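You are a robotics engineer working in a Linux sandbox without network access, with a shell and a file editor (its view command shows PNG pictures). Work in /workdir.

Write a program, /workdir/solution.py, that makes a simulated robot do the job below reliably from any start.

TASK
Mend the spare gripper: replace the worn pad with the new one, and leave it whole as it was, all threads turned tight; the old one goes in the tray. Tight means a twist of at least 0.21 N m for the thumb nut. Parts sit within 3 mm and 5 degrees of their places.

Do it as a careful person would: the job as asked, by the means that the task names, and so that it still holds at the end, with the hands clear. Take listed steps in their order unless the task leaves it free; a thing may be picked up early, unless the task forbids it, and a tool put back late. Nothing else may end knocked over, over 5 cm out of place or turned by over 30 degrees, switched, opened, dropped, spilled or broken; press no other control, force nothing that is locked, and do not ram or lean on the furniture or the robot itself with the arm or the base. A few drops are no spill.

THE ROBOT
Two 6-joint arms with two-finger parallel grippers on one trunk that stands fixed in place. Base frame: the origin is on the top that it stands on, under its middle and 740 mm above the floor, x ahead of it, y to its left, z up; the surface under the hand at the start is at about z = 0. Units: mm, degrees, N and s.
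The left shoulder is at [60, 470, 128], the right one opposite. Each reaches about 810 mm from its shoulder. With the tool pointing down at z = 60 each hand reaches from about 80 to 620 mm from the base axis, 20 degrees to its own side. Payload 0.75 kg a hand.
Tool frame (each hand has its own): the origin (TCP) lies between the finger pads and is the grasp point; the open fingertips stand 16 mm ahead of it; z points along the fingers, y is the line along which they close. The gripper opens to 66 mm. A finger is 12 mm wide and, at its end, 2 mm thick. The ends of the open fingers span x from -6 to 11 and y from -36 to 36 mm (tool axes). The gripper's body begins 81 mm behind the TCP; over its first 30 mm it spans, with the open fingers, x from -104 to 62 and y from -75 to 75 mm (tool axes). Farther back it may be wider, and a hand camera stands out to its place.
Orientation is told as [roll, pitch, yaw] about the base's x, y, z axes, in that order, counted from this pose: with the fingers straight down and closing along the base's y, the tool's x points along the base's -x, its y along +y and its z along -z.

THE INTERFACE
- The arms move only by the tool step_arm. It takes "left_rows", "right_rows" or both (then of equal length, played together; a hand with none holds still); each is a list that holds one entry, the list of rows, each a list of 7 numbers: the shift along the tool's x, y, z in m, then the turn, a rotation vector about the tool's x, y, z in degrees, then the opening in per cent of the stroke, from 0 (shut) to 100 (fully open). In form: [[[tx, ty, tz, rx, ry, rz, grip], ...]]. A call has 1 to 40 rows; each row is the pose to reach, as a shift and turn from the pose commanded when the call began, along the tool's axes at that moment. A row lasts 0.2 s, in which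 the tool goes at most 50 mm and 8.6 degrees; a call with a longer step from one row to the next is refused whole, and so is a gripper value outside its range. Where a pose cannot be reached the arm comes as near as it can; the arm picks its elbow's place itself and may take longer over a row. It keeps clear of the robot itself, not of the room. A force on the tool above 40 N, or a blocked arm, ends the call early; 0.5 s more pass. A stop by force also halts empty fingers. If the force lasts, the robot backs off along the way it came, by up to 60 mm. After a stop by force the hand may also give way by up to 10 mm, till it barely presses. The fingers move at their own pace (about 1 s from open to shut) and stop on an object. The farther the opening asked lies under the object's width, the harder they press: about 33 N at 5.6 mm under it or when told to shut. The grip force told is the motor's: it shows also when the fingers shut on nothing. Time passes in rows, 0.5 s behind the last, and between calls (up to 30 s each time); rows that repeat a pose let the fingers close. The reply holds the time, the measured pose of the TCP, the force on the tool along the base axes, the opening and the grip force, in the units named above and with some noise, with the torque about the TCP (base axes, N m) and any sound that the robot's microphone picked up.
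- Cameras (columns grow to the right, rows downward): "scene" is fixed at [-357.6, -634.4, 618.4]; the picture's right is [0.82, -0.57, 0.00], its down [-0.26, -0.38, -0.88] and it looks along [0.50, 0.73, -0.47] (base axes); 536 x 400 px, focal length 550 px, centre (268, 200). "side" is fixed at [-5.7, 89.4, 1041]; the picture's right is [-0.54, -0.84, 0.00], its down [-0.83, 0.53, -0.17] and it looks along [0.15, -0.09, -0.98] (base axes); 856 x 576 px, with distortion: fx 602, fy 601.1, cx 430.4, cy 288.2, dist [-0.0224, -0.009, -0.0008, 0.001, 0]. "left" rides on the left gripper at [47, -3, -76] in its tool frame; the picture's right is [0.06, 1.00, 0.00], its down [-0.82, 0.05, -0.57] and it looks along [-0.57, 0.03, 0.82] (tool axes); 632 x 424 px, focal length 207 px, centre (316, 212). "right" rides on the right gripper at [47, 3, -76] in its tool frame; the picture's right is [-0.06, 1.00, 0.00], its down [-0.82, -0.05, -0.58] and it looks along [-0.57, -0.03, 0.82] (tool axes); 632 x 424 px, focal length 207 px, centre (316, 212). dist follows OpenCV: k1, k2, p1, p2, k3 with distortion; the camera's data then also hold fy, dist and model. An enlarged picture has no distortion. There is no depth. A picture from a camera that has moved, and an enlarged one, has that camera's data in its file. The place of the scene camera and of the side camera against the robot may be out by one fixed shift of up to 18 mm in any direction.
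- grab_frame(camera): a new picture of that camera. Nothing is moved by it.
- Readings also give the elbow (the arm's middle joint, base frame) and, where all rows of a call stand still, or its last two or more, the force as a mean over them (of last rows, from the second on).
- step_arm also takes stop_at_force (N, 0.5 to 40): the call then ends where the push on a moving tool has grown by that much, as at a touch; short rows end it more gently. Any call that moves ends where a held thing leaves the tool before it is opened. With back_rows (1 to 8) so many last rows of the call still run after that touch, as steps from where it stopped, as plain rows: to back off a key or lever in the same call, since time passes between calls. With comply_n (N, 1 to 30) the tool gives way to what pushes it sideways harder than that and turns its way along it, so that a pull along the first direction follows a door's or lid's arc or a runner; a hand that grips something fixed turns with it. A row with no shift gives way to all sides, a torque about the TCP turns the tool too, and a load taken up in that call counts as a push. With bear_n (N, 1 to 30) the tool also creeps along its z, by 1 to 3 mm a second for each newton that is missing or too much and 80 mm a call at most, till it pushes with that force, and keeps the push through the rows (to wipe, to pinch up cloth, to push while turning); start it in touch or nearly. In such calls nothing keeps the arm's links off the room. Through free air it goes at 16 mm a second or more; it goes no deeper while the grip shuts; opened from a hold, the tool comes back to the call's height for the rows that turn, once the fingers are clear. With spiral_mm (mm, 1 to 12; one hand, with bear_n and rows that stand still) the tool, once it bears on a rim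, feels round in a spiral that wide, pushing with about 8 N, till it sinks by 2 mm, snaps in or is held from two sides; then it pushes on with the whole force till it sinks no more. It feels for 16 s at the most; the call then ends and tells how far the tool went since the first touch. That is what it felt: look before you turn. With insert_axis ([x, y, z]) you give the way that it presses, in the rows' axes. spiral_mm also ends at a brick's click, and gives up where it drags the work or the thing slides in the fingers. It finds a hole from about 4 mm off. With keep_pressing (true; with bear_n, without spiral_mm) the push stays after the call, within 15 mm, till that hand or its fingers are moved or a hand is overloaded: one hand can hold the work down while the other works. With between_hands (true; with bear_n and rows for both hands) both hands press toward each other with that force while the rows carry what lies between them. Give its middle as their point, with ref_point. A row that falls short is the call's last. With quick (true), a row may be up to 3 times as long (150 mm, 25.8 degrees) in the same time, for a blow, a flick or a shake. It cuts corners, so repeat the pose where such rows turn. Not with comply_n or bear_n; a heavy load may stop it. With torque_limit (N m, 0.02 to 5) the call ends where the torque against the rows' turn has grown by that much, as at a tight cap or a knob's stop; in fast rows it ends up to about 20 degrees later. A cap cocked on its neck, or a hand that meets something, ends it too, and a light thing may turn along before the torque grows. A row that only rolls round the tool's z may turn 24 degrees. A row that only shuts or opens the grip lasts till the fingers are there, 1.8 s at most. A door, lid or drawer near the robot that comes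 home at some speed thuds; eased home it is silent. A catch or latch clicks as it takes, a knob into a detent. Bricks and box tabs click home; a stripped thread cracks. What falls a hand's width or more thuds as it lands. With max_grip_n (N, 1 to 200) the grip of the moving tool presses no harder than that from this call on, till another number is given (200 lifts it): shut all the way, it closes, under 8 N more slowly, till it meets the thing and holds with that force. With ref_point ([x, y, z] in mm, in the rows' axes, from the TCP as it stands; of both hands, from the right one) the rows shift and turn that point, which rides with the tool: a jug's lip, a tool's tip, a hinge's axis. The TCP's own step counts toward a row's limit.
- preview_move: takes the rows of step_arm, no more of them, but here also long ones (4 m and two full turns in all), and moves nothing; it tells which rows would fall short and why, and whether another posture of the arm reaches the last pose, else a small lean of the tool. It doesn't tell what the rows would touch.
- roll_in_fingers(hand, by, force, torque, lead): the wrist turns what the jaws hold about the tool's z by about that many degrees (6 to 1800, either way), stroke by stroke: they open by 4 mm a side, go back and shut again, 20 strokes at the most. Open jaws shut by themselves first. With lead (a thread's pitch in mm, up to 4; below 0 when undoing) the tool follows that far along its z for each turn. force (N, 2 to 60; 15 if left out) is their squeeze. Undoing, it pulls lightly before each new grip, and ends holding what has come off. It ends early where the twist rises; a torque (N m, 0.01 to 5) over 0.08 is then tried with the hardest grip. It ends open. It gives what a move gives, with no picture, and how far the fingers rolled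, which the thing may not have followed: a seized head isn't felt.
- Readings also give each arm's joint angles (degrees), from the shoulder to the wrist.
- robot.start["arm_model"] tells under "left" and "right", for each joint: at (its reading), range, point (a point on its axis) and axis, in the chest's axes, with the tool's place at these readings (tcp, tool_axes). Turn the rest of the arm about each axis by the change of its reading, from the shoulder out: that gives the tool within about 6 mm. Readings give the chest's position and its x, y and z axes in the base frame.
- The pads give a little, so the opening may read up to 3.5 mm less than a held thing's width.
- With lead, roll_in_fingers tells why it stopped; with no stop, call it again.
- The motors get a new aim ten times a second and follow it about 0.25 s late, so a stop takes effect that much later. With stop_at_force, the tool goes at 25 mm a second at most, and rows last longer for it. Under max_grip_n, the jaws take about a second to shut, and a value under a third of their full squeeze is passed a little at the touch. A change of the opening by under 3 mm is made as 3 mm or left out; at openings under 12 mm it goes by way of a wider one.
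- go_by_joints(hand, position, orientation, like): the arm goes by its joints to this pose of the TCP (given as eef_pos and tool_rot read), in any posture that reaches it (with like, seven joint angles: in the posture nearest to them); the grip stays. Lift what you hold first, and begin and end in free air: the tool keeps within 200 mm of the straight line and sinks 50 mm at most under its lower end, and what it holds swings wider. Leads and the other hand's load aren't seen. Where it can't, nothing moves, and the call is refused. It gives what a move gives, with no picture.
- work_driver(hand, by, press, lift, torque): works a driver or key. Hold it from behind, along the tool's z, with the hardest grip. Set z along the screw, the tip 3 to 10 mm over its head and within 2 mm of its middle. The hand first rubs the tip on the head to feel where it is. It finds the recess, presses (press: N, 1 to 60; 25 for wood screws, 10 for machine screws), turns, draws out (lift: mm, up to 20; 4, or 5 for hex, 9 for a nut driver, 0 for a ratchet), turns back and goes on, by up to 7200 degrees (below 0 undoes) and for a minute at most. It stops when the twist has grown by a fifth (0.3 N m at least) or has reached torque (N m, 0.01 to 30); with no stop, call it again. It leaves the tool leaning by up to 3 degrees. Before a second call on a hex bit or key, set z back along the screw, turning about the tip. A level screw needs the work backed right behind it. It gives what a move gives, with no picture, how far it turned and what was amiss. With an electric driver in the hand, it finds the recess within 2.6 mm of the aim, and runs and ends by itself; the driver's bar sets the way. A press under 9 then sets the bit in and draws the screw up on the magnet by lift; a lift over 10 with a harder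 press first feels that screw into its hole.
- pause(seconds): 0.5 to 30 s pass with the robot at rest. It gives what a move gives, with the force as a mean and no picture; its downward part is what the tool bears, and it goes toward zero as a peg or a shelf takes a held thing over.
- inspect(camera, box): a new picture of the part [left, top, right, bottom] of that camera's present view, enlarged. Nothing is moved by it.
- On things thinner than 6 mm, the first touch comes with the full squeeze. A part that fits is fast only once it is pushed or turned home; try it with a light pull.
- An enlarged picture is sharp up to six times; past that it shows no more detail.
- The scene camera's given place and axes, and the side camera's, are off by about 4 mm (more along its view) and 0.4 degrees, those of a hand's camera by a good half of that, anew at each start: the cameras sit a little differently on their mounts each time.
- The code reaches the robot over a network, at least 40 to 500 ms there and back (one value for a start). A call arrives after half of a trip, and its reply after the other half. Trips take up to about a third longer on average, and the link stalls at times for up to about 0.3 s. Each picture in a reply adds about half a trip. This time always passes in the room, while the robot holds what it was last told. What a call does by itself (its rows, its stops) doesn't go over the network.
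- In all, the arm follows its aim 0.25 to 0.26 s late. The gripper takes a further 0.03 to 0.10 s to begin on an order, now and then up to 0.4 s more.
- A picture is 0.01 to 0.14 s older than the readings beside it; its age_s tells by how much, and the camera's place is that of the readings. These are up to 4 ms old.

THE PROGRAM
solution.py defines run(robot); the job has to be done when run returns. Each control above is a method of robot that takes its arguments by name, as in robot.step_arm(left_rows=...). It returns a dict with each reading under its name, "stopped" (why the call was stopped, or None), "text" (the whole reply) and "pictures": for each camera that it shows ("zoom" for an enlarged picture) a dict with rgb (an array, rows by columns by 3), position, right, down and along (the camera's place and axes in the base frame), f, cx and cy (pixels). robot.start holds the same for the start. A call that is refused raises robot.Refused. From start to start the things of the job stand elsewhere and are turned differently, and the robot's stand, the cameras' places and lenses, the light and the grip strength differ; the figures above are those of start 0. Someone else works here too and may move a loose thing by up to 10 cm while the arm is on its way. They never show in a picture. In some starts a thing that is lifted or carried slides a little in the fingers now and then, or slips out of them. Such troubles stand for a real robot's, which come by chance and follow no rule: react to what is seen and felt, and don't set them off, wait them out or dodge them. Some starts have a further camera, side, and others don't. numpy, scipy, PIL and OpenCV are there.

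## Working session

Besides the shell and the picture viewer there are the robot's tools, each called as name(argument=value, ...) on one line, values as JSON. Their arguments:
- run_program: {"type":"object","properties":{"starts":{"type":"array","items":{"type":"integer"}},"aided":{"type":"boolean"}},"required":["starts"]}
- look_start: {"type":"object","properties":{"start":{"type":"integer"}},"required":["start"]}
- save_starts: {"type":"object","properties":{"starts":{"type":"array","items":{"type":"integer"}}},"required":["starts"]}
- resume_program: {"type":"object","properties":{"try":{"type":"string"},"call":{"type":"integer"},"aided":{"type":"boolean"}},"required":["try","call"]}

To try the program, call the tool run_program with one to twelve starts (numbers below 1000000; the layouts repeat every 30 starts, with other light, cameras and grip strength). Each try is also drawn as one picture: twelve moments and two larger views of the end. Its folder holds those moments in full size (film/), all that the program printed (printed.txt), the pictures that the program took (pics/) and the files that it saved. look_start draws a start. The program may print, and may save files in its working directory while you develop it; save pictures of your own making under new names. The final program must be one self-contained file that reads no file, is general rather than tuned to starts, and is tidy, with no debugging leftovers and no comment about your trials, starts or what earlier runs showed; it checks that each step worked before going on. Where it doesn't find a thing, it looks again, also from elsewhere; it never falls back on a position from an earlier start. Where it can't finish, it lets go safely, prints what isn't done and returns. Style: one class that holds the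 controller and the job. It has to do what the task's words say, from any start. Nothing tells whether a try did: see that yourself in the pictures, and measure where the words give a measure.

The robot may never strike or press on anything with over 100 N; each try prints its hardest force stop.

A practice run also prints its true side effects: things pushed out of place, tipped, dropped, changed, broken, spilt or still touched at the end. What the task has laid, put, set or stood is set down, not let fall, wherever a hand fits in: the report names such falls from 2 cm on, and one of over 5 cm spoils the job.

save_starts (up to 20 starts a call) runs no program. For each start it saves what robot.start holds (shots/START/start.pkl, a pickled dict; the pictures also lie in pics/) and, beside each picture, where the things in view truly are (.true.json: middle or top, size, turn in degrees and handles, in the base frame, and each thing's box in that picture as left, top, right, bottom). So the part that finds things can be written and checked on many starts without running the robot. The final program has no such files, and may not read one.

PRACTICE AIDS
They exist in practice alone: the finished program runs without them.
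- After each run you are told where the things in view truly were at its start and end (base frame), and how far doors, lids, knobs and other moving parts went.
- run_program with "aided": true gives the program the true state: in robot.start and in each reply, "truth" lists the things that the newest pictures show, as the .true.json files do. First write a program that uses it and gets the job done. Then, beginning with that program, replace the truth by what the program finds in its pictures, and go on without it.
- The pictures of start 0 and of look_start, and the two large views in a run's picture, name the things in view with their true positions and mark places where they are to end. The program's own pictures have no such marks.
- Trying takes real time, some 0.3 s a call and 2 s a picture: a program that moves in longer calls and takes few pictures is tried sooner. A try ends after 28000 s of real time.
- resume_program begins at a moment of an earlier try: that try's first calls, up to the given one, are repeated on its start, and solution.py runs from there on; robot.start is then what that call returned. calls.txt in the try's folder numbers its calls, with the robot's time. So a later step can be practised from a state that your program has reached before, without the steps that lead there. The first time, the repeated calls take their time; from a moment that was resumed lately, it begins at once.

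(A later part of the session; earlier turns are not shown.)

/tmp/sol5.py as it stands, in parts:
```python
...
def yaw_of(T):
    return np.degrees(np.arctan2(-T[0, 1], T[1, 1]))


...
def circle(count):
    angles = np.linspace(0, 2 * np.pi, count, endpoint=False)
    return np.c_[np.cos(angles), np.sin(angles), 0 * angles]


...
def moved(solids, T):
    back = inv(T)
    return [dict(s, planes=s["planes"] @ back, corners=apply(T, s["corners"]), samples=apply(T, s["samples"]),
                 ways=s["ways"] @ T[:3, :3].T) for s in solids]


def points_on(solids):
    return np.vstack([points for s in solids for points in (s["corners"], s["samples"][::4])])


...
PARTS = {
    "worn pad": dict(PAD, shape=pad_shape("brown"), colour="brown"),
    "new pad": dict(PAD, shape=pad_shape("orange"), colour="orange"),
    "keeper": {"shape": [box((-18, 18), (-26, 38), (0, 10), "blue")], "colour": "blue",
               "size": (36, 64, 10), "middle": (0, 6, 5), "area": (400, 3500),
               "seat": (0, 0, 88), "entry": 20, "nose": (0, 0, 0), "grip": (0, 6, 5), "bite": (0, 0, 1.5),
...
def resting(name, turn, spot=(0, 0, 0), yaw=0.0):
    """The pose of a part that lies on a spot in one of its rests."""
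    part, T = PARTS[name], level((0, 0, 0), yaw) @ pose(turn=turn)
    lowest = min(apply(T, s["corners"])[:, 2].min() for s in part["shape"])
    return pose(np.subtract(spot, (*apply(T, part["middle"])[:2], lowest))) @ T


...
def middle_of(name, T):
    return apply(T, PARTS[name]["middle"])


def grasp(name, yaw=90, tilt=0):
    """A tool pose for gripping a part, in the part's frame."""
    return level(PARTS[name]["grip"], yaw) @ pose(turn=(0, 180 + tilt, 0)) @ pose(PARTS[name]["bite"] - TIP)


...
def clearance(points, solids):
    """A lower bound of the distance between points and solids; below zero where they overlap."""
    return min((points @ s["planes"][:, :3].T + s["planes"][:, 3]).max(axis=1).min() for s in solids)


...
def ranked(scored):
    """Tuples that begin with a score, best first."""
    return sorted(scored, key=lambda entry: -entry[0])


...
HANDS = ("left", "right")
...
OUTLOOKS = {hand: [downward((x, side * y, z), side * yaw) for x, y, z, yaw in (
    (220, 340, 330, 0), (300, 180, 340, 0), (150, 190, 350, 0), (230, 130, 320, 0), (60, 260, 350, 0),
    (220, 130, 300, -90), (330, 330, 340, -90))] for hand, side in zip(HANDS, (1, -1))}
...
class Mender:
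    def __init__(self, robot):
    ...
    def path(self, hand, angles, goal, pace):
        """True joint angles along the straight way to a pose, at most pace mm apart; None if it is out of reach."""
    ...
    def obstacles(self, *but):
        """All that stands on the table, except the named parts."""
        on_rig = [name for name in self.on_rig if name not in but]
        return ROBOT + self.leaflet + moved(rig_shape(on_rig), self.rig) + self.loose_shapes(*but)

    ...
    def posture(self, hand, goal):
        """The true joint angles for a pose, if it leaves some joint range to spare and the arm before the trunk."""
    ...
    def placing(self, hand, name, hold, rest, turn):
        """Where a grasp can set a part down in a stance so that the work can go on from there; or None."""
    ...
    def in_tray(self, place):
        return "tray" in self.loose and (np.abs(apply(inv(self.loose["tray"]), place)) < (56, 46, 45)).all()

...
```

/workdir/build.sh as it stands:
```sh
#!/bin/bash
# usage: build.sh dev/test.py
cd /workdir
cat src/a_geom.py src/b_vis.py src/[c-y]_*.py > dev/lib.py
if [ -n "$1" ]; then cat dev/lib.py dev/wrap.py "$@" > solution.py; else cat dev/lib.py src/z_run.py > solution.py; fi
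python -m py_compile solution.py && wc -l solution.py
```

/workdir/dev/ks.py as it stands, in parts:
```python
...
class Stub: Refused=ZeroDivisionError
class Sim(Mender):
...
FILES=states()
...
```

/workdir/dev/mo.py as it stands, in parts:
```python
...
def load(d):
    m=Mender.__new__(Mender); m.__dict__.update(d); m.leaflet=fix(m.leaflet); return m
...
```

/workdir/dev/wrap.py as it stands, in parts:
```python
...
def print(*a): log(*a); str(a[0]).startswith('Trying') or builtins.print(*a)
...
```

```bash
cd /workdir && cat > dev/ks2.py <<'E'
"""parked parts and the new pad, moved by someone else"""
import sys; sys.path.insert(0,'/workdir/dev')
import ks
from ks import *
_make=ks.make
def make(seed):
    rng=np.random.default_rng(seed); d=pickle.load(open(FILES[seed%len(FILES)],'rb'))
    if d['free'] is None or 'tray' not in d['loose'] or 'new pad' not in d['loose']: return None
    r=Stub(); r.start=dict(d['now'],pictures=d['lens'])
    m=Sim.__new__(Sim); m.zero={h:np.zeros(6) for h in HANDS}; m.q={h:np.zeros(6) for h in HANDS}; Mender.__init__(m,r)
    for k in ('rig','main','free','leaflet','zero','mount'): setattr(m,k,d[k])
    m.q={h:m.posture(h,OUTLOOKS[h][0])-m.zero[h] for h in HANDS}; m.aim=dict(m.q); m.log=[]
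    m.loose={k:d['loose'][k] for k in ('tray','new pad')}
    f=f'/tmp/park_{os.environ.get("TAG","a")}_{seed%len(FILES)}.pkl'
    if os.path.exists(f): m.loose=pickle.load(open(f,'rb'))
    else:
        for other,on in (('nut',['worn pad','keeper']),('keeper',['worn pad'])):
            m.on_rig=on; m.loose[other]=m.placing(m.main,other,grasp(other),np.eye(3),np.eye(3))
        pickle.dump(m.loose,open(f,'wb'))
    name=['new pad','keeper','keeper','nut'][rng.integers(4)]
    m.on_rig={'new pad':[],'keeper':['new pad'],'nut':['new pad','keeper']}[name]
    for n in m.on_rig: m.loose.pop(n)
    m.loose['worn pad']=resting('worn pad',(0,0,0),m.loose['tray'][:3,3]*(1,1,0)+(0,0,4),yaw_of(m.loose['tray']))
    T0=m.loose.pop(name); p0=middle_of(name,T0)*(1,1,0)
    # the most awkward of a few moves
    best=[]
    for _ in range(400):
        p=p0+circle(360)[rng.integers(360)]*rng.uniform(45,100); T=resting(name,(0,0,0),p,yaw_of(T0)+rng.uniform(-25,25))
        if p[0]>-10 and np.hypot(*p[:2])>103 and clearance(points_on(moved(PARTS[name]['shape'],T)),m.obstacles())>8 and not m.in_tray(p):
            best.append((-clearance(p[None]+(0,0,60),m.obstacles()),T,p))
            if len(best)==4: break
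    if not best: return None
    _,T,p=ranked(best)[0]
    m.loose[name]=T; m.true=dict(m.loose); m.name=name; m.case=f'{name} {p0[:2]} -> {p[:2]} yaw {yaw_of(T):.0f} rig {m.rig[:2,3]}'
    return m
ks.make=make
if __name__=='__main__':
    from multiprocessing import Pool
    seeds=range(*map(int,sys.argv[1].split('-'))) if '-' in sys.argv[1] else map(int,sys.argv[1].split(','))
    n=bad=tro=0
    with Pool(int(os.environ.get('NP',os.cpu_count()))) as P:
        for seed,ok,case,log,t in P.imap_unordered(ks.one,seeds):
            if ok is None: continue
            n+=1; bad+=not ok; tr=any(re.match(r'\d+x ',x) for x in log); tro+=tr
            print('OK  ' if ok and not tr else 'TRO ' if ok else 'BAD ',seed,case,'%.0fs'%t,'|','; '.join(log)[:700],flush=True)
    print('TOTAL',n,'bad',bad,'troubled',tro)
E
SOL=/tmp/sol5.py timeout 570 python dev/ks2.py 0-420 > /tmp/ks_d.txt;  grep -v '^OK' /tmp/ks_d.txt | cut -c1-260; wc -l /tmp/ks_d.txt; grep -c "push\|drag" /tmp/ks_d.txt
```

```text
TRO  288 new pad [420.  71.] -> [414.   7.] yaw -69 rig [318. -24.] 24s | grip new pad left tilt 0; 1x the left hand has no clear way to [413.   6.  96.].
TOTAL 406 bad 0 troubled 1
407 /tmp/ks_d.txt
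16
```

```bash
cd /workdir && ./build.sh && awk 'length>120' solution.py; diff dev/final_v4.py solution.py; cp solution.py dev/final_v5.py; md5sum solution.py
```

```text
1869 solution.py
        """A tool point's way to its goal, its motion per degree of each joint, and the wrist's step that lines it up."""
577c577,578
<         self.active, self.sure, self.balked, self.rise, self.torque = "right", True, False, 0.0, 0.0
---
>         self.active, self.sure, self.balked, self.tries = "right", True, False, 0
>         self.rise, self.torque = 0.0, 0.0
717a719,725
>     def off_goal(self, hand, goal, point):
>         """A tool point's way to its goal, its motion per degree of each joint, and the wrist's step that lines it up."""
>         T, J = self.forward(hand, self.angles(hand) + self.zero[hand])
>         J[:3] += np.radians(np.cross(J[3:].T, T[:3, :3] @ point)).T
>         miss = gap(goal @ pose(point), T @ pose(point))
>         return miss, J, np.r_[0, 0, 0, np.linalg.solve(J[[0, 1, 5], 3:], miss[[0, 1, 5]])]
> 
721,724c729
<             angles = self.angles(hand) + self.zero[hand]
<             T, J = self.forward(hand, angles)
<             J[:3] += np.radians(np.cross(J[3:].T, T[:3, :3] @ point)).T
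<             miss = gap(goal @ pose(point), T @ pose(point))
---
>             angles, (miss, J, step) = self.angles(hand) + self.zero[hand], self.off_goal(hand, goal, point)
727d731
<             step = np.r_[0, 0, 0, np.linalg.solve(J[[0, 1, 5], 3:], miss[[0, 1, 5]])]
746,747c750,754
<     def sink(self, hand, floor, force):
<         """Let the shoulder alone lower the tool, which keeps it on its line, to a height or until it bears a force."""
---
>     def sink(self, hand, floor, force, goal=None, point=TIP):
>         """Let the shoulder alone lower the tool, which keeps it on its line, to a height or until it bears a force.
> 
>         If a goal is given, the wrist steers a point of the tool so that it stays straight above that.
>         """
755a763,765
>             if goal is not None:
>                 miss, _, step = self.off_goal(hand, goal, point)
>                 aim += 0.6 * step * (np.hypot(*miss[:2]) > 0.6)
969c979
<         """How much of a thing's silhouette at a pose has a colour (0 to 1); 0.5 if the view cannot tell."""
---
>         """How much of the core of a thing's silhouette at a pose has a colour (0 to 1); 0.5 if the view cannot tell."""
972c982,983
<         return colour_mask(view, colour)[shown].mean() if shown.sum() > 200 else 0.5
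---
>         core = cv2.erode(shown.astype(np.uint8), np.ones((9, 9), np.uint8), borderValue=0) > 0
>         return colour_mask(view, colour)[core].mean() if core.sum() > 60 else 0.5
1116,1121c1127,1135
<         ends = here[1, 3], goal[1, 3]
<         for rise, height, detour, across in itertools.product(
<                 (1, 0), (130, 190, 230, 290, 340), ([], [np.mean(ends)], ends), (self.path, self.swing)):
<             in_front = [(across, pose((210, y, height), goal[:3, :3])) for y in detour]
<             stops = [(self.path, here)] * rise + in_front + [(across, goal)]
<             yield [(way, self.aloft(hand, T, height)) for way, T in stops] + [(self.path, goal)]
---
>         first, last, aside = here[1, 3], goal[1, 3], 0.75 * OUTLOOKS[hand][0][1, 3]
>         # A detour passes well in front of the trunk, at some y and with the tool turned as at one of the ends.
>         short = [], [((first + last) / 2, goal)], [(first, goal), (last, goal)]
>         long = [(first, here), (last, goal)], [(aside, here)], [(aside, here), (aside, goal)]
>         for detours, rise, height in itertools.product((short, long), (1, 0), (130, 190, 230, 290, 340)):
>             for detour, across in itertools.product(detours, (self.path, self.swing)):
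>                 in_front = [(across, pose((210, y, height), T[:3, :3])) for y, T in detour]
>                 stops = [(self.path, here)] * rise + in_front + [(across, goal)]
>                 yield [(way, self.aloft(hand, T, height)) for way, T in stops] + [(self.path, goal)]
1380c1394
<         self.held[hand], self.sure, self.balked = (name, in_hand), True, False
---
>         self.held[hand], self.sure, self.balked, self.tries = (name, in_hand), True, False, 0
1733c1747
<         self.sink(hand, inside, 8)
---
>         self.sink(hand, inside, 8, goal, apply(self.held[hand][1], PARTS[name]["nose"]))
1771c1785,1788
<             if name == "worn pad":
---
>             self.tries += 1
>             if self.tries % 4 == 0:     # after three failures with one grasp, the part is put down and taken afresh
>                 self.park(hand)
>             elif name == "worn pad":
60373bdbf04cf56af0b0c7e06f0fda82  solution.py
```

```bash
cd /workdir && md5sum solution.py dev/final_v5.py && grep -n "off_goal" -A6 src/c_arm.py | head -60 && awk 'length>120{print FILENAME": "FNR": "length}' solution.py && cat build.sh
```

```text
60373bdbf04cf56af0b0c7e06f0fda82  solution.py
60373bdbf04cf56af0b0c7e06f0fda82  dev/final_v5.py
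178:    def off_goal(self, hand, goal, point):
179-        """A tool point's way to its goal, its motion per degree of each joint, and the wrist's step that lines it up."""
180-        T, J = self.forward(hand, self.angles(hand) + self.zero[hand])
181-        J[:3] += np.radians(np.cross(J[3:].T, T[:3, :3] @ point)).T
182-        miss = gap(goal @ pose(point), T @ pose(point))
183-        return miss, J, np.r_[0, 0, 0, np.linalg.solve(J[[0, 1, 5], 3:], miss[[0, 1, 5]])]
184-
--
188:            angles, (miss, J, step) = self.angles(hand) + self.zero[hand], self.off_goal(hand, goal, point)
189-            if np.hypot(*miss[:2]) < side and abs(miss[2]) < height and np.abs(miss[3:]).max() < lean:
190-                return
191-            rest = miss - J @ step
192-            if k < 6 and (abs(rest[2]) > height or np.abs(rest[3:]).max() > 0.9 * lean):
193-                step = np.linalg.solve(J, miss)
194-                step[:3] *= abs(step[:3]) > 0.12
--
223:                miss, _, step = self.off_goal(hand, goal, point)
224-                aim += 0.6 * step * (np.hypot(*miss[:2]) > 0.6)
225-            if self.play(hand, [aim], stop_at_force=15):
226-                break
227-
228-    def lower(self, hand, goal, force):
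229-        """Go straight down to just above a pose, and on until the tool bears a force."""
solution.py: 720: 121
#!/bin/bash
# usage: build.sh dev/test.py
cd /workdir
cat src/a_geom.py src/b_vis.py src/[c-y]_*.py > dev/lib.py
if [ -n "$1" ]; then cat dev/lib.py dev/wrap.py "$@" > solution.py; else cat dev/lib.py src/z_run.py > solution.py; fi
python -m py_compile solution.py && wc -l solution.py
```

```bash
cd /workdir && sed -i "s|\"\"\"A tool point's way to its goal, its motion per degree of each joint, and the wrist's step that lines it up.\"\"\"|\"\"\"A tool point's way to its goal, its motion per degree of each joint, and the wrist's step onto it.\"\"\"|" src/c_arm.py && ./build.sh && awk 'length>120{print FILENAME": "FNR": "length}' solution.py; cp solution.py dev/final_v5.py; md5sum solution.py; cp -r src dev/src_v7; ls runs | tail -3
```

```text
1869 solution.py
3fc7f4196419bbeffd62eb238d9c846d  solution.py
057_start238
058_start243
059_start238
```

run_program(starts=[273,274,275,276,277,278,279,280,281,282,283,284])

```text
start 273: the program ran to its end; ended at 548 s after 331 calls; force stops 0; side effects: none; picture: runs/060_start273/film.png
truly, at the start (base frame, mm): finger pad middle [270.0, 24.0, 88.0], turned 90.0 degrees; pad keeper middle [270.0, 62.0, 93.0], turned 90.0 degrees; new pad middle [176.0, 156.0, 26.0], turned 47.0 degrees; pad keeper middle [270.0, -122.0, 93.0], turned -90.0 degrees; thumb nut middle [270.0, 68.0, 107.0], turned -90.0 degrees; thumb nut middle [270.0, -128.0, 107.0], turned -90.0 degrees; worn pad middle [270.0, -84.0, 88.0], turned -90.0 degrees; scrap tray top [237.0, -306.0, 4.0], turned -81.0 degrees; leaflet middle [470.0, -114.0, 133.0], turned -93.0 degrees; tray middle [237.0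, -306.0, 15.0], turned -81.0 degrees
truly, at the end (base frame, mm): finger pad middle [270.0, 24.0, 88.0], turned 90.0 degrees; pad keeper middle [270.0, 62.0, 93.0], turned 90.0 degrees; new pad middle [270.0, -84.0, 88.0], turned -90.0 degrees; pad keeper middle [270.0, -122.0, 93.0], turned -90.0 degrees; thumb nut middle [270.0, 68.0, 107.0], turned -90.0 degrees; thumb nut middle [270.0, -128.0, 107.0], turned -58.0 degrees; worn pad middle [242.0, -303.0, 30.0], turned 8.0 degrees; scrap tray top [237.0, -306.0, 4.0], turned -81.0 degrees; tray middle [237.0, -306.0, 15.0], turned -81.0 degrees; leaflet middle [470.0, -114.0, 133.0], turned -93.0 degrees
The new pad is in, the nut is tight (0.33 N m) and the worn pad is in the tray.

start 274: the program ran to its end; ended at 644 s after 389 calls; force stops 0; side effects: none; picture: runs/060_start274/film.png
truly, at the start (base frame, mm): finger pad middle [270.0, 24.0, 88.0], turned 90.0 degrees; pad keeper middle [270.0, 62.0, 93.0], turned 90.0 degrees; new pad middle [191.0, 229.0, 26.0], turned 147.0 degrees; pad keeper middle [270.0, -122.0, 93.0], turned -90.0 degrees; thumb nut middle [270.0, 68.0, 107.0], turned -90.0 degrees; thumb nut middle [270.0, -128.0, 107.0], turned -90.0 degrees; worn pad middle [270.0, -84.0, 88.0], turned -90.0 degrees; scrap tray top [176.0, -271.0, 4.0], turned -88.0 degrees; leaflet middle [525.0, -96.0, 133.0], turned -87.0 degrees; tray middle [176.0, -271.0, 15.0], turned -88.0 degrees
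truly, at the end (base frame, mm): finger pad middle [270.0, 24.0, 88.0], turned 90.0 degrees; pad keeper middle [270.0, 62.0, 93.0], turned 90.0 degrees; new pad middle [270.0, -85.0, 88.0], turned -90.0 degrees; pad keeper middle [270.0, -122.0, 93.0], turned -90.0 degrees; thumb nut middle [270.0, 68.0, 107.0], turned -90.0 degrees; thumb nut middle [270.0, -128.0, 107.0], turned 111.0 degrees; worn pad middle [180.0, -271.0, 30.0], turned 2.0 degrees; scrap tray top [176.0, -271.0, 4.0], turned -88.0 degrees; tray middle [176.0, -271.0, 15.0], turned -88.0 degrees
Trying again: the nut has slipped out of the fingers.
Trying again: the new pad has slipped out of the fingers.
The new pad is in, the nut is tight (0.30 N m) and the worn pad is in the tray.

start 275: the program ran to its end; ended at 526 s after 327 calls; force stops 0; side effects: none; picture: runs/060_start275/film.png
truly, at the start (base frame, mm): finger pad middle [270.0, -26.0, 88.0], turned 90.0 degrees; pad keeper middle [270.0, 12.0, 93.0], turned 90.0 degrees; new pad middle [285.0, 124.0, 26.0], turned -126.0 degrees; pad keeper middle [270.0, -172.0, 93.0], turned -90.0 degrees; thumb nut middle [270.0, 18.0, 107.0], turned -90.0 degrees; thumb nut middle [270.0, -178.0, 107.0], turned -90.0 degrees; worn pad middle [270.0, -134.0, 88.0], turned -90.0 degrees; scrap tray top [225.0, -344.0, 4.0], turned -124.0 degrees; leaflet middle [474.0, -183.0, 133.0], turned -93.0 degrees; tray middle [225.0, -344.0, 15.0], turned -124.0 degrees
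truly, at the end (base frame, mm): finger pad middle [270.0, -26.0, 88.0], turned 90.0 degrees; pad keeper middle [270.0, 12.0, 93.0], turned 90.0 degrees; new pad middle [270.0, -134.0, 88.0], turned -90.0 degrees; pad keeper middle [270.0, -172.0, 93.0], turned -90.0 degrees; thumb nut middle [270.0, 18.0, 107.0], turned -90.0 degrees; thumb nut middle [270.0, -178.0, 107.0], turned -56.0 degrees; worn pad middle [228.0, -346.0, 30.0], turned -35.0 degrees; scrap tray top [225.0, -344.0, 4.0], turned -124.0 degrees; tray middle [225.0, -344.0, 15.0], turned -124.0 degrees; leaflet middle [474.0, -183.0, 133.0], turned -93.0 degrees
The new pad is in, the nut is tight (0.34 N m) and the worn pad is in the tray.

start 276: the program ran to its end; ended at 614 s after 328 calls; force stops 0; side effects: none; picture: runs/060_start276/film.png
truly, at the start (base frame, mm): finger pad middle [170.0, 74.0, 88.0], turned 90.0 degrees; pad keeper middle [170.0, 112.0, 93.0], turned 90.0 degrees; new pad middle [165.0, 240.0, 26.0], turned -92.0 degrees; pad keeper middle [170.0, -72.0, 93.0], turned -90.0 degrees; thumb nut middle [170.0, 118.0, 107.0], turned -90.0 degrees; thumb nut middle [170.0, -78.0, 107.0], turned -90.0 degrees; worn pad middle [170.0, -34.0, 88.0], turned -90.0 degrees; scrap tray top [74.0, -249.0, 4.0], turned -60.0 degrees; leaflet middle [400.0, 33.0, 133.0], turned -100.0 degrees; tray middle [74.0, -249.0, 15.0], turned -60.0 degrees; work gloves middle [502.0, 459.0, 13.0], turned -102.0 degrees
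truly, at the end (base frame, mm): finger pad middle [170.0, 74.0, 88.0], turned 90.0 degrees; pad keeper middle [170.0, 112.0, 93.0], turned 90.0 degrees; new pad middle [170.0, -35.0, 88.0], turned -90.0 degrees; pad keeper middle [170.0, -72.0, 93.0], turned -90.0 degrees; thumb nut middle [170.0, 118.0, 107.0], turned -90.0 degrees; thumb nut middle [170.0, -78.0, 107.0], turned -43.0 degrees; worn pad middle [80.0, -246.0, 30.0], turned 29.0 degrees; scrap tray top [74.0, -249.0, 4.0], turned -60.0 degrees; tray middle [74.0, -249.0, 15.0], turned -60.0 degrees; leaflet middle [400.0, 33.0, 133.0], turned -100.0 degrees
The new pad is in, the nut is tight (0.35 N m) and the worn pad is in the tray.

start 277: the program ran to its end; ended at 669 s after 376 calls; force stops 0; side effects: none; picture: runs/060_start277/film.png
truly, at the start (base frame, mm): finger pad middle [220.0, 24.0, 88.0], turned 90.0 degrees; pad keeper middle [220.0, 62.0, 93.0], turned 90.0 degrees; new pad middle [143.0, 205.0, 26.0], turned -153.0 degrees; pad keeper middle [220.0, -122.0, 93.0], turned -90.0 degrees; thumb nut middle [220.0, 68.0, 107.0], turned -90.0 degrees; thumb nut middle [220.0, -128.0, 107.0], turned -90.0 degrees; worn pad middle [220.0, -84.0, 88.0], turned -90.0 degrees; scrap tray top [228.0, -307.0, 4.0], turned -93.0 degrees; leaflet middle [448.0, -55.0, 133.0], turned -88.0 degrees; tray middle [228.0, -307.0, 15.0], turned -93.0 degrees
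truly, at the end (base frame, mm): finger pad middle [220.0, 24.0, 88.0], turned 90.0 degrees; pad keeper middle [220.0, 62.0, 93.0], turned 90.0 degrees; new pad middle [220.0, -85.0, 88.0], turned -90.0 degrees; pad keeper middle [220.0, -122.0, 93.0], turned -90.0 degrees; thumb nut middle [220.0, 68.0, 107.0], turned -90.0 degrees; thumb nut middle [220.0, -128.0, 107.0], turned -90.0 degrees; worn pad middle [231.0, -306.0, 30.0], turned -2.0 degrees; scrap tray top [228.0, -307.0, 4.0], turned -93.0 degrees; tray middle [228.0, -307.0, 15.0], turned -93.0 degrees; leaflet middle [448.0, -55.0, 133.0], turned -88.0 degrees
Trying again: the keeper has slipped out of the fingers.
Trying again: the keeper has slipped out of the fingers.
Trying again: the nut has not taken the thread.
The new pad is in, the nut is tight (0.30 N m) and the worn pad is in the tray.

start 278: the program ran to its end; ended at 649 s after 363 calls; force stops 0; side effects: none; picture: runs/060_start278/film.png
truly, at the start (base frame, mm): finger pad middle [170.0, 74.0, 88.0], turned 90.0 degrees; pad keeper middle [170.0, 112.0, 93.0], turned 90.0 degrees; new pad middle [16.0, 321.0, 26.0], turned 97.0 degrees; pad keeper middle [170.0, -72.0, 93.0], turned -90.0 degrees; thumb nut middle [170.0, 118.0, 107.0], turned -90.0 degrees; thumb nut middle [170.0, -78.0, 107.0], turned -90.0 degrees; worn pad middle [170.0, -34.0, 88.0], turned -90.0 degrees; scrap tray top [56.0, -265.0, 4.0], turned -102.0 degrees; leaflet middle [451.0, -54.0, 133.0], turned -93.0 degrees; work gloves middle [502.0, 459.0, 13.0], turned -102.0 degrees; tray middle [56.0, -265.0, 15.0], turned -102.0 degrees
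truly, at the end (base frame, mm): finger pad middle [170.0, 74.0, 88.0], turned 90.0 degrees; pad keeper middle [170.0, 112.0, 93.0], turned 90.0 degrees; new pad middle [170.0, -35.0, 88.0], turned -90.0 degrees; pad keeper middle [170.0, -72.0, 93.0], turned -90.0 degrees; thumb nut middle [170.0, 118.0, 107.0], turned -90.0 degrees; thumb nut middle [170.0, -78.0, 107.0], turned 35.0 degrees; worn pad middle [65.0, -266.0, 30.0], turned -14.0 degrees; scrap tray top [56.0, -265.0, 4.0], turned -102.0 degrees; tray middle [56.0, -265.0, 15.0], turned -102.0 degrees; leaflet middle [451.0, -54.0, 133.0], turned -93.0 degrees; work gloves middle [502.0, 459.0, 13.0], turned -102.0 degrees
The new pad is in, the nut is tight (0.36 N m) and the worn pad is in the tray.

start 279: the program ran to its end; ended at 547 s after 318 calls; force stops 0; side effects: none; picture: runs/060_start279/film.png
truly, at the start (base frame, mm): finger pad middle [270.0, 24.0, 88.0], turned 90.0 degrees; pad keeper middle [270.0, 62.0, 93.0], turned 90.0 degrees; new pad middle [150.0, -66.0, 26.0], turned -10.0 degrees; pad keeper middle [270.0, -122.0, 93.0], turned -90.0 degrees; thumb nut middle [270.0, 68.0, 107.0], turned -90.0 degrees; thumb nut middle [270.0, -128.0, 107.0], turned -90.0 degrees; worn pad middle [270.0, -84.0, 88.0], turned -90.0 degrees; scrap tray top [222.0, -309.0, 4.0], turned -77.0 degrees; leaflet middle [486.0, -115.0, 133.0], turned -81.0 degrees; tray middle [222.0, -309.0, 15.0], turned -77.0 degrees
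truly, at the end (base frame, mm): finger pad middle [270.0, 24.0, 88.0], turned 90.0 degrees; pad keeper middle [270.0, 62.0, 93.0], turned 90.0 degrees; new pad middle [270.0, -84.0, 88.0], turned -90.0 degrees; pad keeper middle [270.0, -122.0, 93.0], turned -90.0 degrees; thumb nut middle [270.0, 68.0, 107.0], turned -90.0 degrees; thumb nut middle [270.0, -128.0, 107.0], turned -164.0 degrees; worn pad middle [226.0, -307.0, 30.0], turned 13.0 degrees; scrap tray top [222.0, -309.0, 4.0], turned -77.0 degrees; tray middle [222.0, -309.0, 15.0], turned -77.0 degrees; leaflet middle [486.0, -115.0, 133.0], turned -81.0 degrees
The new pad is in, the nut is tight (0.35 N m) and the worn pad is in the tray.

start 280: the program ran to its end; ended at 709 s after 337 calls; force stops 0; side effects: none; picture: runs/060_start280/film.png
truly, at the start (base frame, mm): finger pad middle [220.0, 74.0, 88.0], turned 90.0 degrees; pad keeper middle [220.0, 112.0, 93.0], turned 90.0 degrees; new pad middle [124.0, 178.0, 26.0], turned -94.0 degrees; pad keeper middle [220.0, -72.0, 93.0], turned -90.0 degrees; thumb nut middle [220.0, 118.0, 107.0], turned -90.0 degrees; thumb nut middle [220.0, -78.0, 107.0], turned -90.0 degrees; worn pad middle [220.0, -34.0, 88.0], turned -90.0 degrees; scrap tray top [122.0, -177.0, 4.0], turned -56.0 degrees; leaflet middle [453.0, -9.0, 133.0], turned -92.0 degrees; tray middle [122.0, -177.0, 15.0], turned -56.0 degrees; work gloves middle [552.0, 459.0, 13.0], turned -102.0 degrees
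truly, at the end (base frame, mm): finger pad middle [220.0, 74.0, 88.0], turned 90.0 degrees; pad keeper middle [220.0, 112.0, 93.0], turned 90.0 degrees; new pad middle [220.0, -35.0, 88.0], turned -90.0 degrees; pad keeper middle [220.0, -72.0, 93.0], turned -90.0 degrees; thumb nut middle [220.0, 118.0, 107.0], turned -90.0 degrees; thumb nut middle [220.0, -78.0, 107.0], turned -60.0 degrees; worn pad middle [128.0, -175.0, 30.0], turned 35.0 degrees; scrap tray top [122.0, -177.0, 4.0], turned -56.0 degrees; tray middle [122.0, -177.0, 15.0], turned -56.0 degrees
Trying again: the keeper has slipped out of the fingers.
The new pad is in, the nut is tight (0.34 N m) and the worn pad is in the tray.

start 281: the program ran to its end; ended at 614 s after 355 calls; force stops 0; side effects: none; picture: runs/060_start281/film.png
truly, at the start (base frame, mm): finger pad middle [320.0, 74.0, 88.0], turned 90.0 degrees; pad keeper middle [320.0, 112.0, 93.0], turned 90.0 degrees; new pad middle [116.0, 183.0, 26.0], turned -141.0 degrees; pad keeper middle [320.0, -72.0, 93.0], turned -90.0 degrees; thumb nut middle [320.0, 118.0, 107.0], turned -90.0 degrees; thumb nut middle [320.0, -78.0, 107.0], turned -90.0 degrees; worn pad middle [320.0, -34.0, 88.0], turned -90.0 degrees; scrap tray top [320.0, -236.0, 4.0], turned -90.0 degrees; tray middle [320.0, -236.0, 15.0], turned -90.0 degrees; leaflet middle [594.0, -39.0, 133.0], turned -79.0 degrees
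truly, at the end (base frame, mm): finger pad middle [320.0, 74.0, 88.0], turned 90.0 degrees; pad keeper middle [320.0, 112.0, 93.0], turned 90.0 degrees; new pad middle [320.0, -35.0, 88.0], turned -90.0 degrees; pad keeper middle [320.0, -72.0, 93.0], turned -90.0 degrees; thumb nut middle [320.0, 118.0, 107.0], turned -90.0 degrees; thumb nut middle [320.0, -78.0, 107.0], turned 168.0 degrees; worn pad middle [326.0, -237.0, 30.0], turned 0.0 degrees; scrap tray top [320.0, -236.0, 4.0], turned -90.0 degrees; tray middle [320.0, -236.0, 15.0], turned -90.0 degrees
Trying again: the keeper has slipped out of the fingers.
The new pad is in, the nut is tight (0.32 N m) and the worn pad is in the tray.

start 282: the program ran to its end; ended at 691 s after 387 calls; force stops 0; side effects: none; picture: runs/060_start282/film.png
truly, at the start (base frame, mm): finger pad middle [270.0, 124.0, 88.0], turned 90.0 degrees; pad keeper middle [270.0, 162.0, 93.0], turned 90.0 degrees; new pad middle [140.0, 55.0, 26.0], turned 31.0 degrees; pad keeper middle [270.0, -22.0, 93.0], turned -90.0 degrees; thumb nut middle [270.0, 168.0, 107.0], turned -90.0 degrees; thumb nut middle [270.0, -28.0, 107.0], turned -90.0 degrees; worn pad middle [270.0, 16.0, 88.0], turned -90.0 degrees; scrap tray top [279.0, -213.0, 4.0], turned -107.0 degrees; leaflet middle [496.0, -54.0, 133.0], turned -86.0 degrees; tray middle [279.0, -213.0, 15.0], turned -107.0 degrees
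truly, at the end (base frame, mm): finger pad middle [270.0, 124.0, 88.0], turned 90.0 degrees; pad keeper middle [270.0, 162.0, 93.0], turned 90.0 degrees; new pad middle [270.0, 16.0, 88.0], turned -90.0 degrees; pad keeper middle [270.0, -22.0, 93.0], turned -90.0 degrees; thumb nut middle [270.0, 168.0, 107.0], turned -90.0 degrees; thumb nut middle [270.0, -28.0, 107.0], turned -98.0 degrees; worn pad middle [282.0, -212.0, 30.0], turned -17.0 degrees; scrap tray top [279.0, -213.0, 4.0], turned -107.0 degrees; tray middle [279.0, -213.0, 15.0], turned -107.0 degrees
Trying again: the new pad has slipped out of the fingers.
Trying again: the keeper has slipped out of the fingers.
The new pad is in, the nut is tight (0.35 N m) and the worn pad is in the tray.

start 283: the program ran to its end; ended at 736 s after 359 calls; force stops 0; side effects: none; picture: runs/060_start283/film.png
truly, at the start (base frame, mm): finger pad middle [270.0, 124.0, 88.0], turned 90.0 degrees; pad keeper middle [270.0, 162.0, 93.0], turned 90.0 degrees; new pad middle [108.0, 55.0, 26.0], turned -121.0 degrees; pad keeper middle [270.0, -22.0, 93.0], turned -90.0 degrees; thumb nut middle [270.0, 168.0, 107.0], turned -90.0 degrees; thumb nut middle [270.0, -28.0, 107.0], turned -90.0 degrees; worn pad middle [270.0, 16.0, 88.0], turned -90.0 degrees; scrap tray top [236.0, -203.0, 4.0], turned -60.0 degrees; leaflet middle [511.0, -21.0, 133.0], turned -93.0 degrees; tray middle [236.0, -203.0, 15.0], turned -60.0 degrees
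truly, at the end (base frame, mm): finger pad middle [270.0, 124.0, 88.0], turned 90.0 degrees; pad keeper middle [270.0, 162.0, 93.0], turned 90.0 degrees; new pad middle [270.0, 15.0, 88.0], turned -90.0 degrees; pad keeper middle [270.0, -22.0, 93.0], turned -90.0 degrees; thumb nut middle [270.0, 168.0, 107.0], turned -90.0 degrees; thumb nut middle [270.0, -28.0, 107.0], turned -59.0 degrees; worn pad middle [242.0, -197.0, 30.0], turned 30.0 degrees; scrap tray top [236.0, -202.0, 4.0], turned -60.0 degrees; tray middle [236.0, -202.0, 15.0], turned -60.0 degrees
Trying again: the keeper has slipped out of the fingers.
The new pad is in, the nut is tight (0.39 N m) and the worn pad is in the tray.

start 284: the program ran to its end; ended at 678 s after 353 calls; force stops 0; side effects: none; picture: runs/060_start284/film.png
truly, at the start (base frame, mm): finger pad middle [220.0, 124.0, 88.0], turned 90.0 degrees; pad keeper middle [220.0, 162.0, 93.0], turned 90.0 degrees; new pad middle [260.0, 379.0, 26.0], turned 164.0 degrees; pad keeper middle [220.0, -22.0, 93.0], turned -90.0 degrees; thumb nut middle [220.0, 168.0, 107.0], turned -90.0 degrees; thumb nut middle [220.0, -28.0, 107.0], turned -90.0 degrees; worn pad middle [220.0, 16.0, 88.0], turned -90.0 degrees; scrap tray top [139.0, -194.0, 4.0], turned -65.0 degrees; work gloves middle [552.0, 509.0, 13.0], turned -102.0 degrees; leaflet middle [464.0, 77.0, 133.0], turned -82.0 degrees; tray middle [139.0, -194.0, 15.0], turned -65.0 degrees
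truly, at the end (base frame, mm): finger pad middle [220.0, 124.0, 88.0], turned 90.0 degrees; pad keeper middle [220.0, 162.0, 93.0], turned 90.0 degrees; new pad middle [220.0, 16.0, 88.0], turned -90.0 degrees; pad keeper middle [220.0, -22.0, 93.0], turned -89.0 degrees; thumb nut middle [220.0, 168.0, 107.0], turned -90.0 degrees; thumb nut middle [220.0, -28.0, 107.0], turned -62.0 degrees; worn pad middle [147.0, -193.0, 30.0], turned 24.0 degrees; scrap tray top [139.0, -194.0, 4.0], turned -65.0 degrees; tray middle [139.0, -194.0, 15.0], turned -65.0 degrees; leaflet middle [464.0, 77.0, 133.0], turned -82.0 degrees
Trying again: the nut has not taken the thread.
The new pad is in, the nut is tight (0.35 N m) and the worn pad is in the tray.
```

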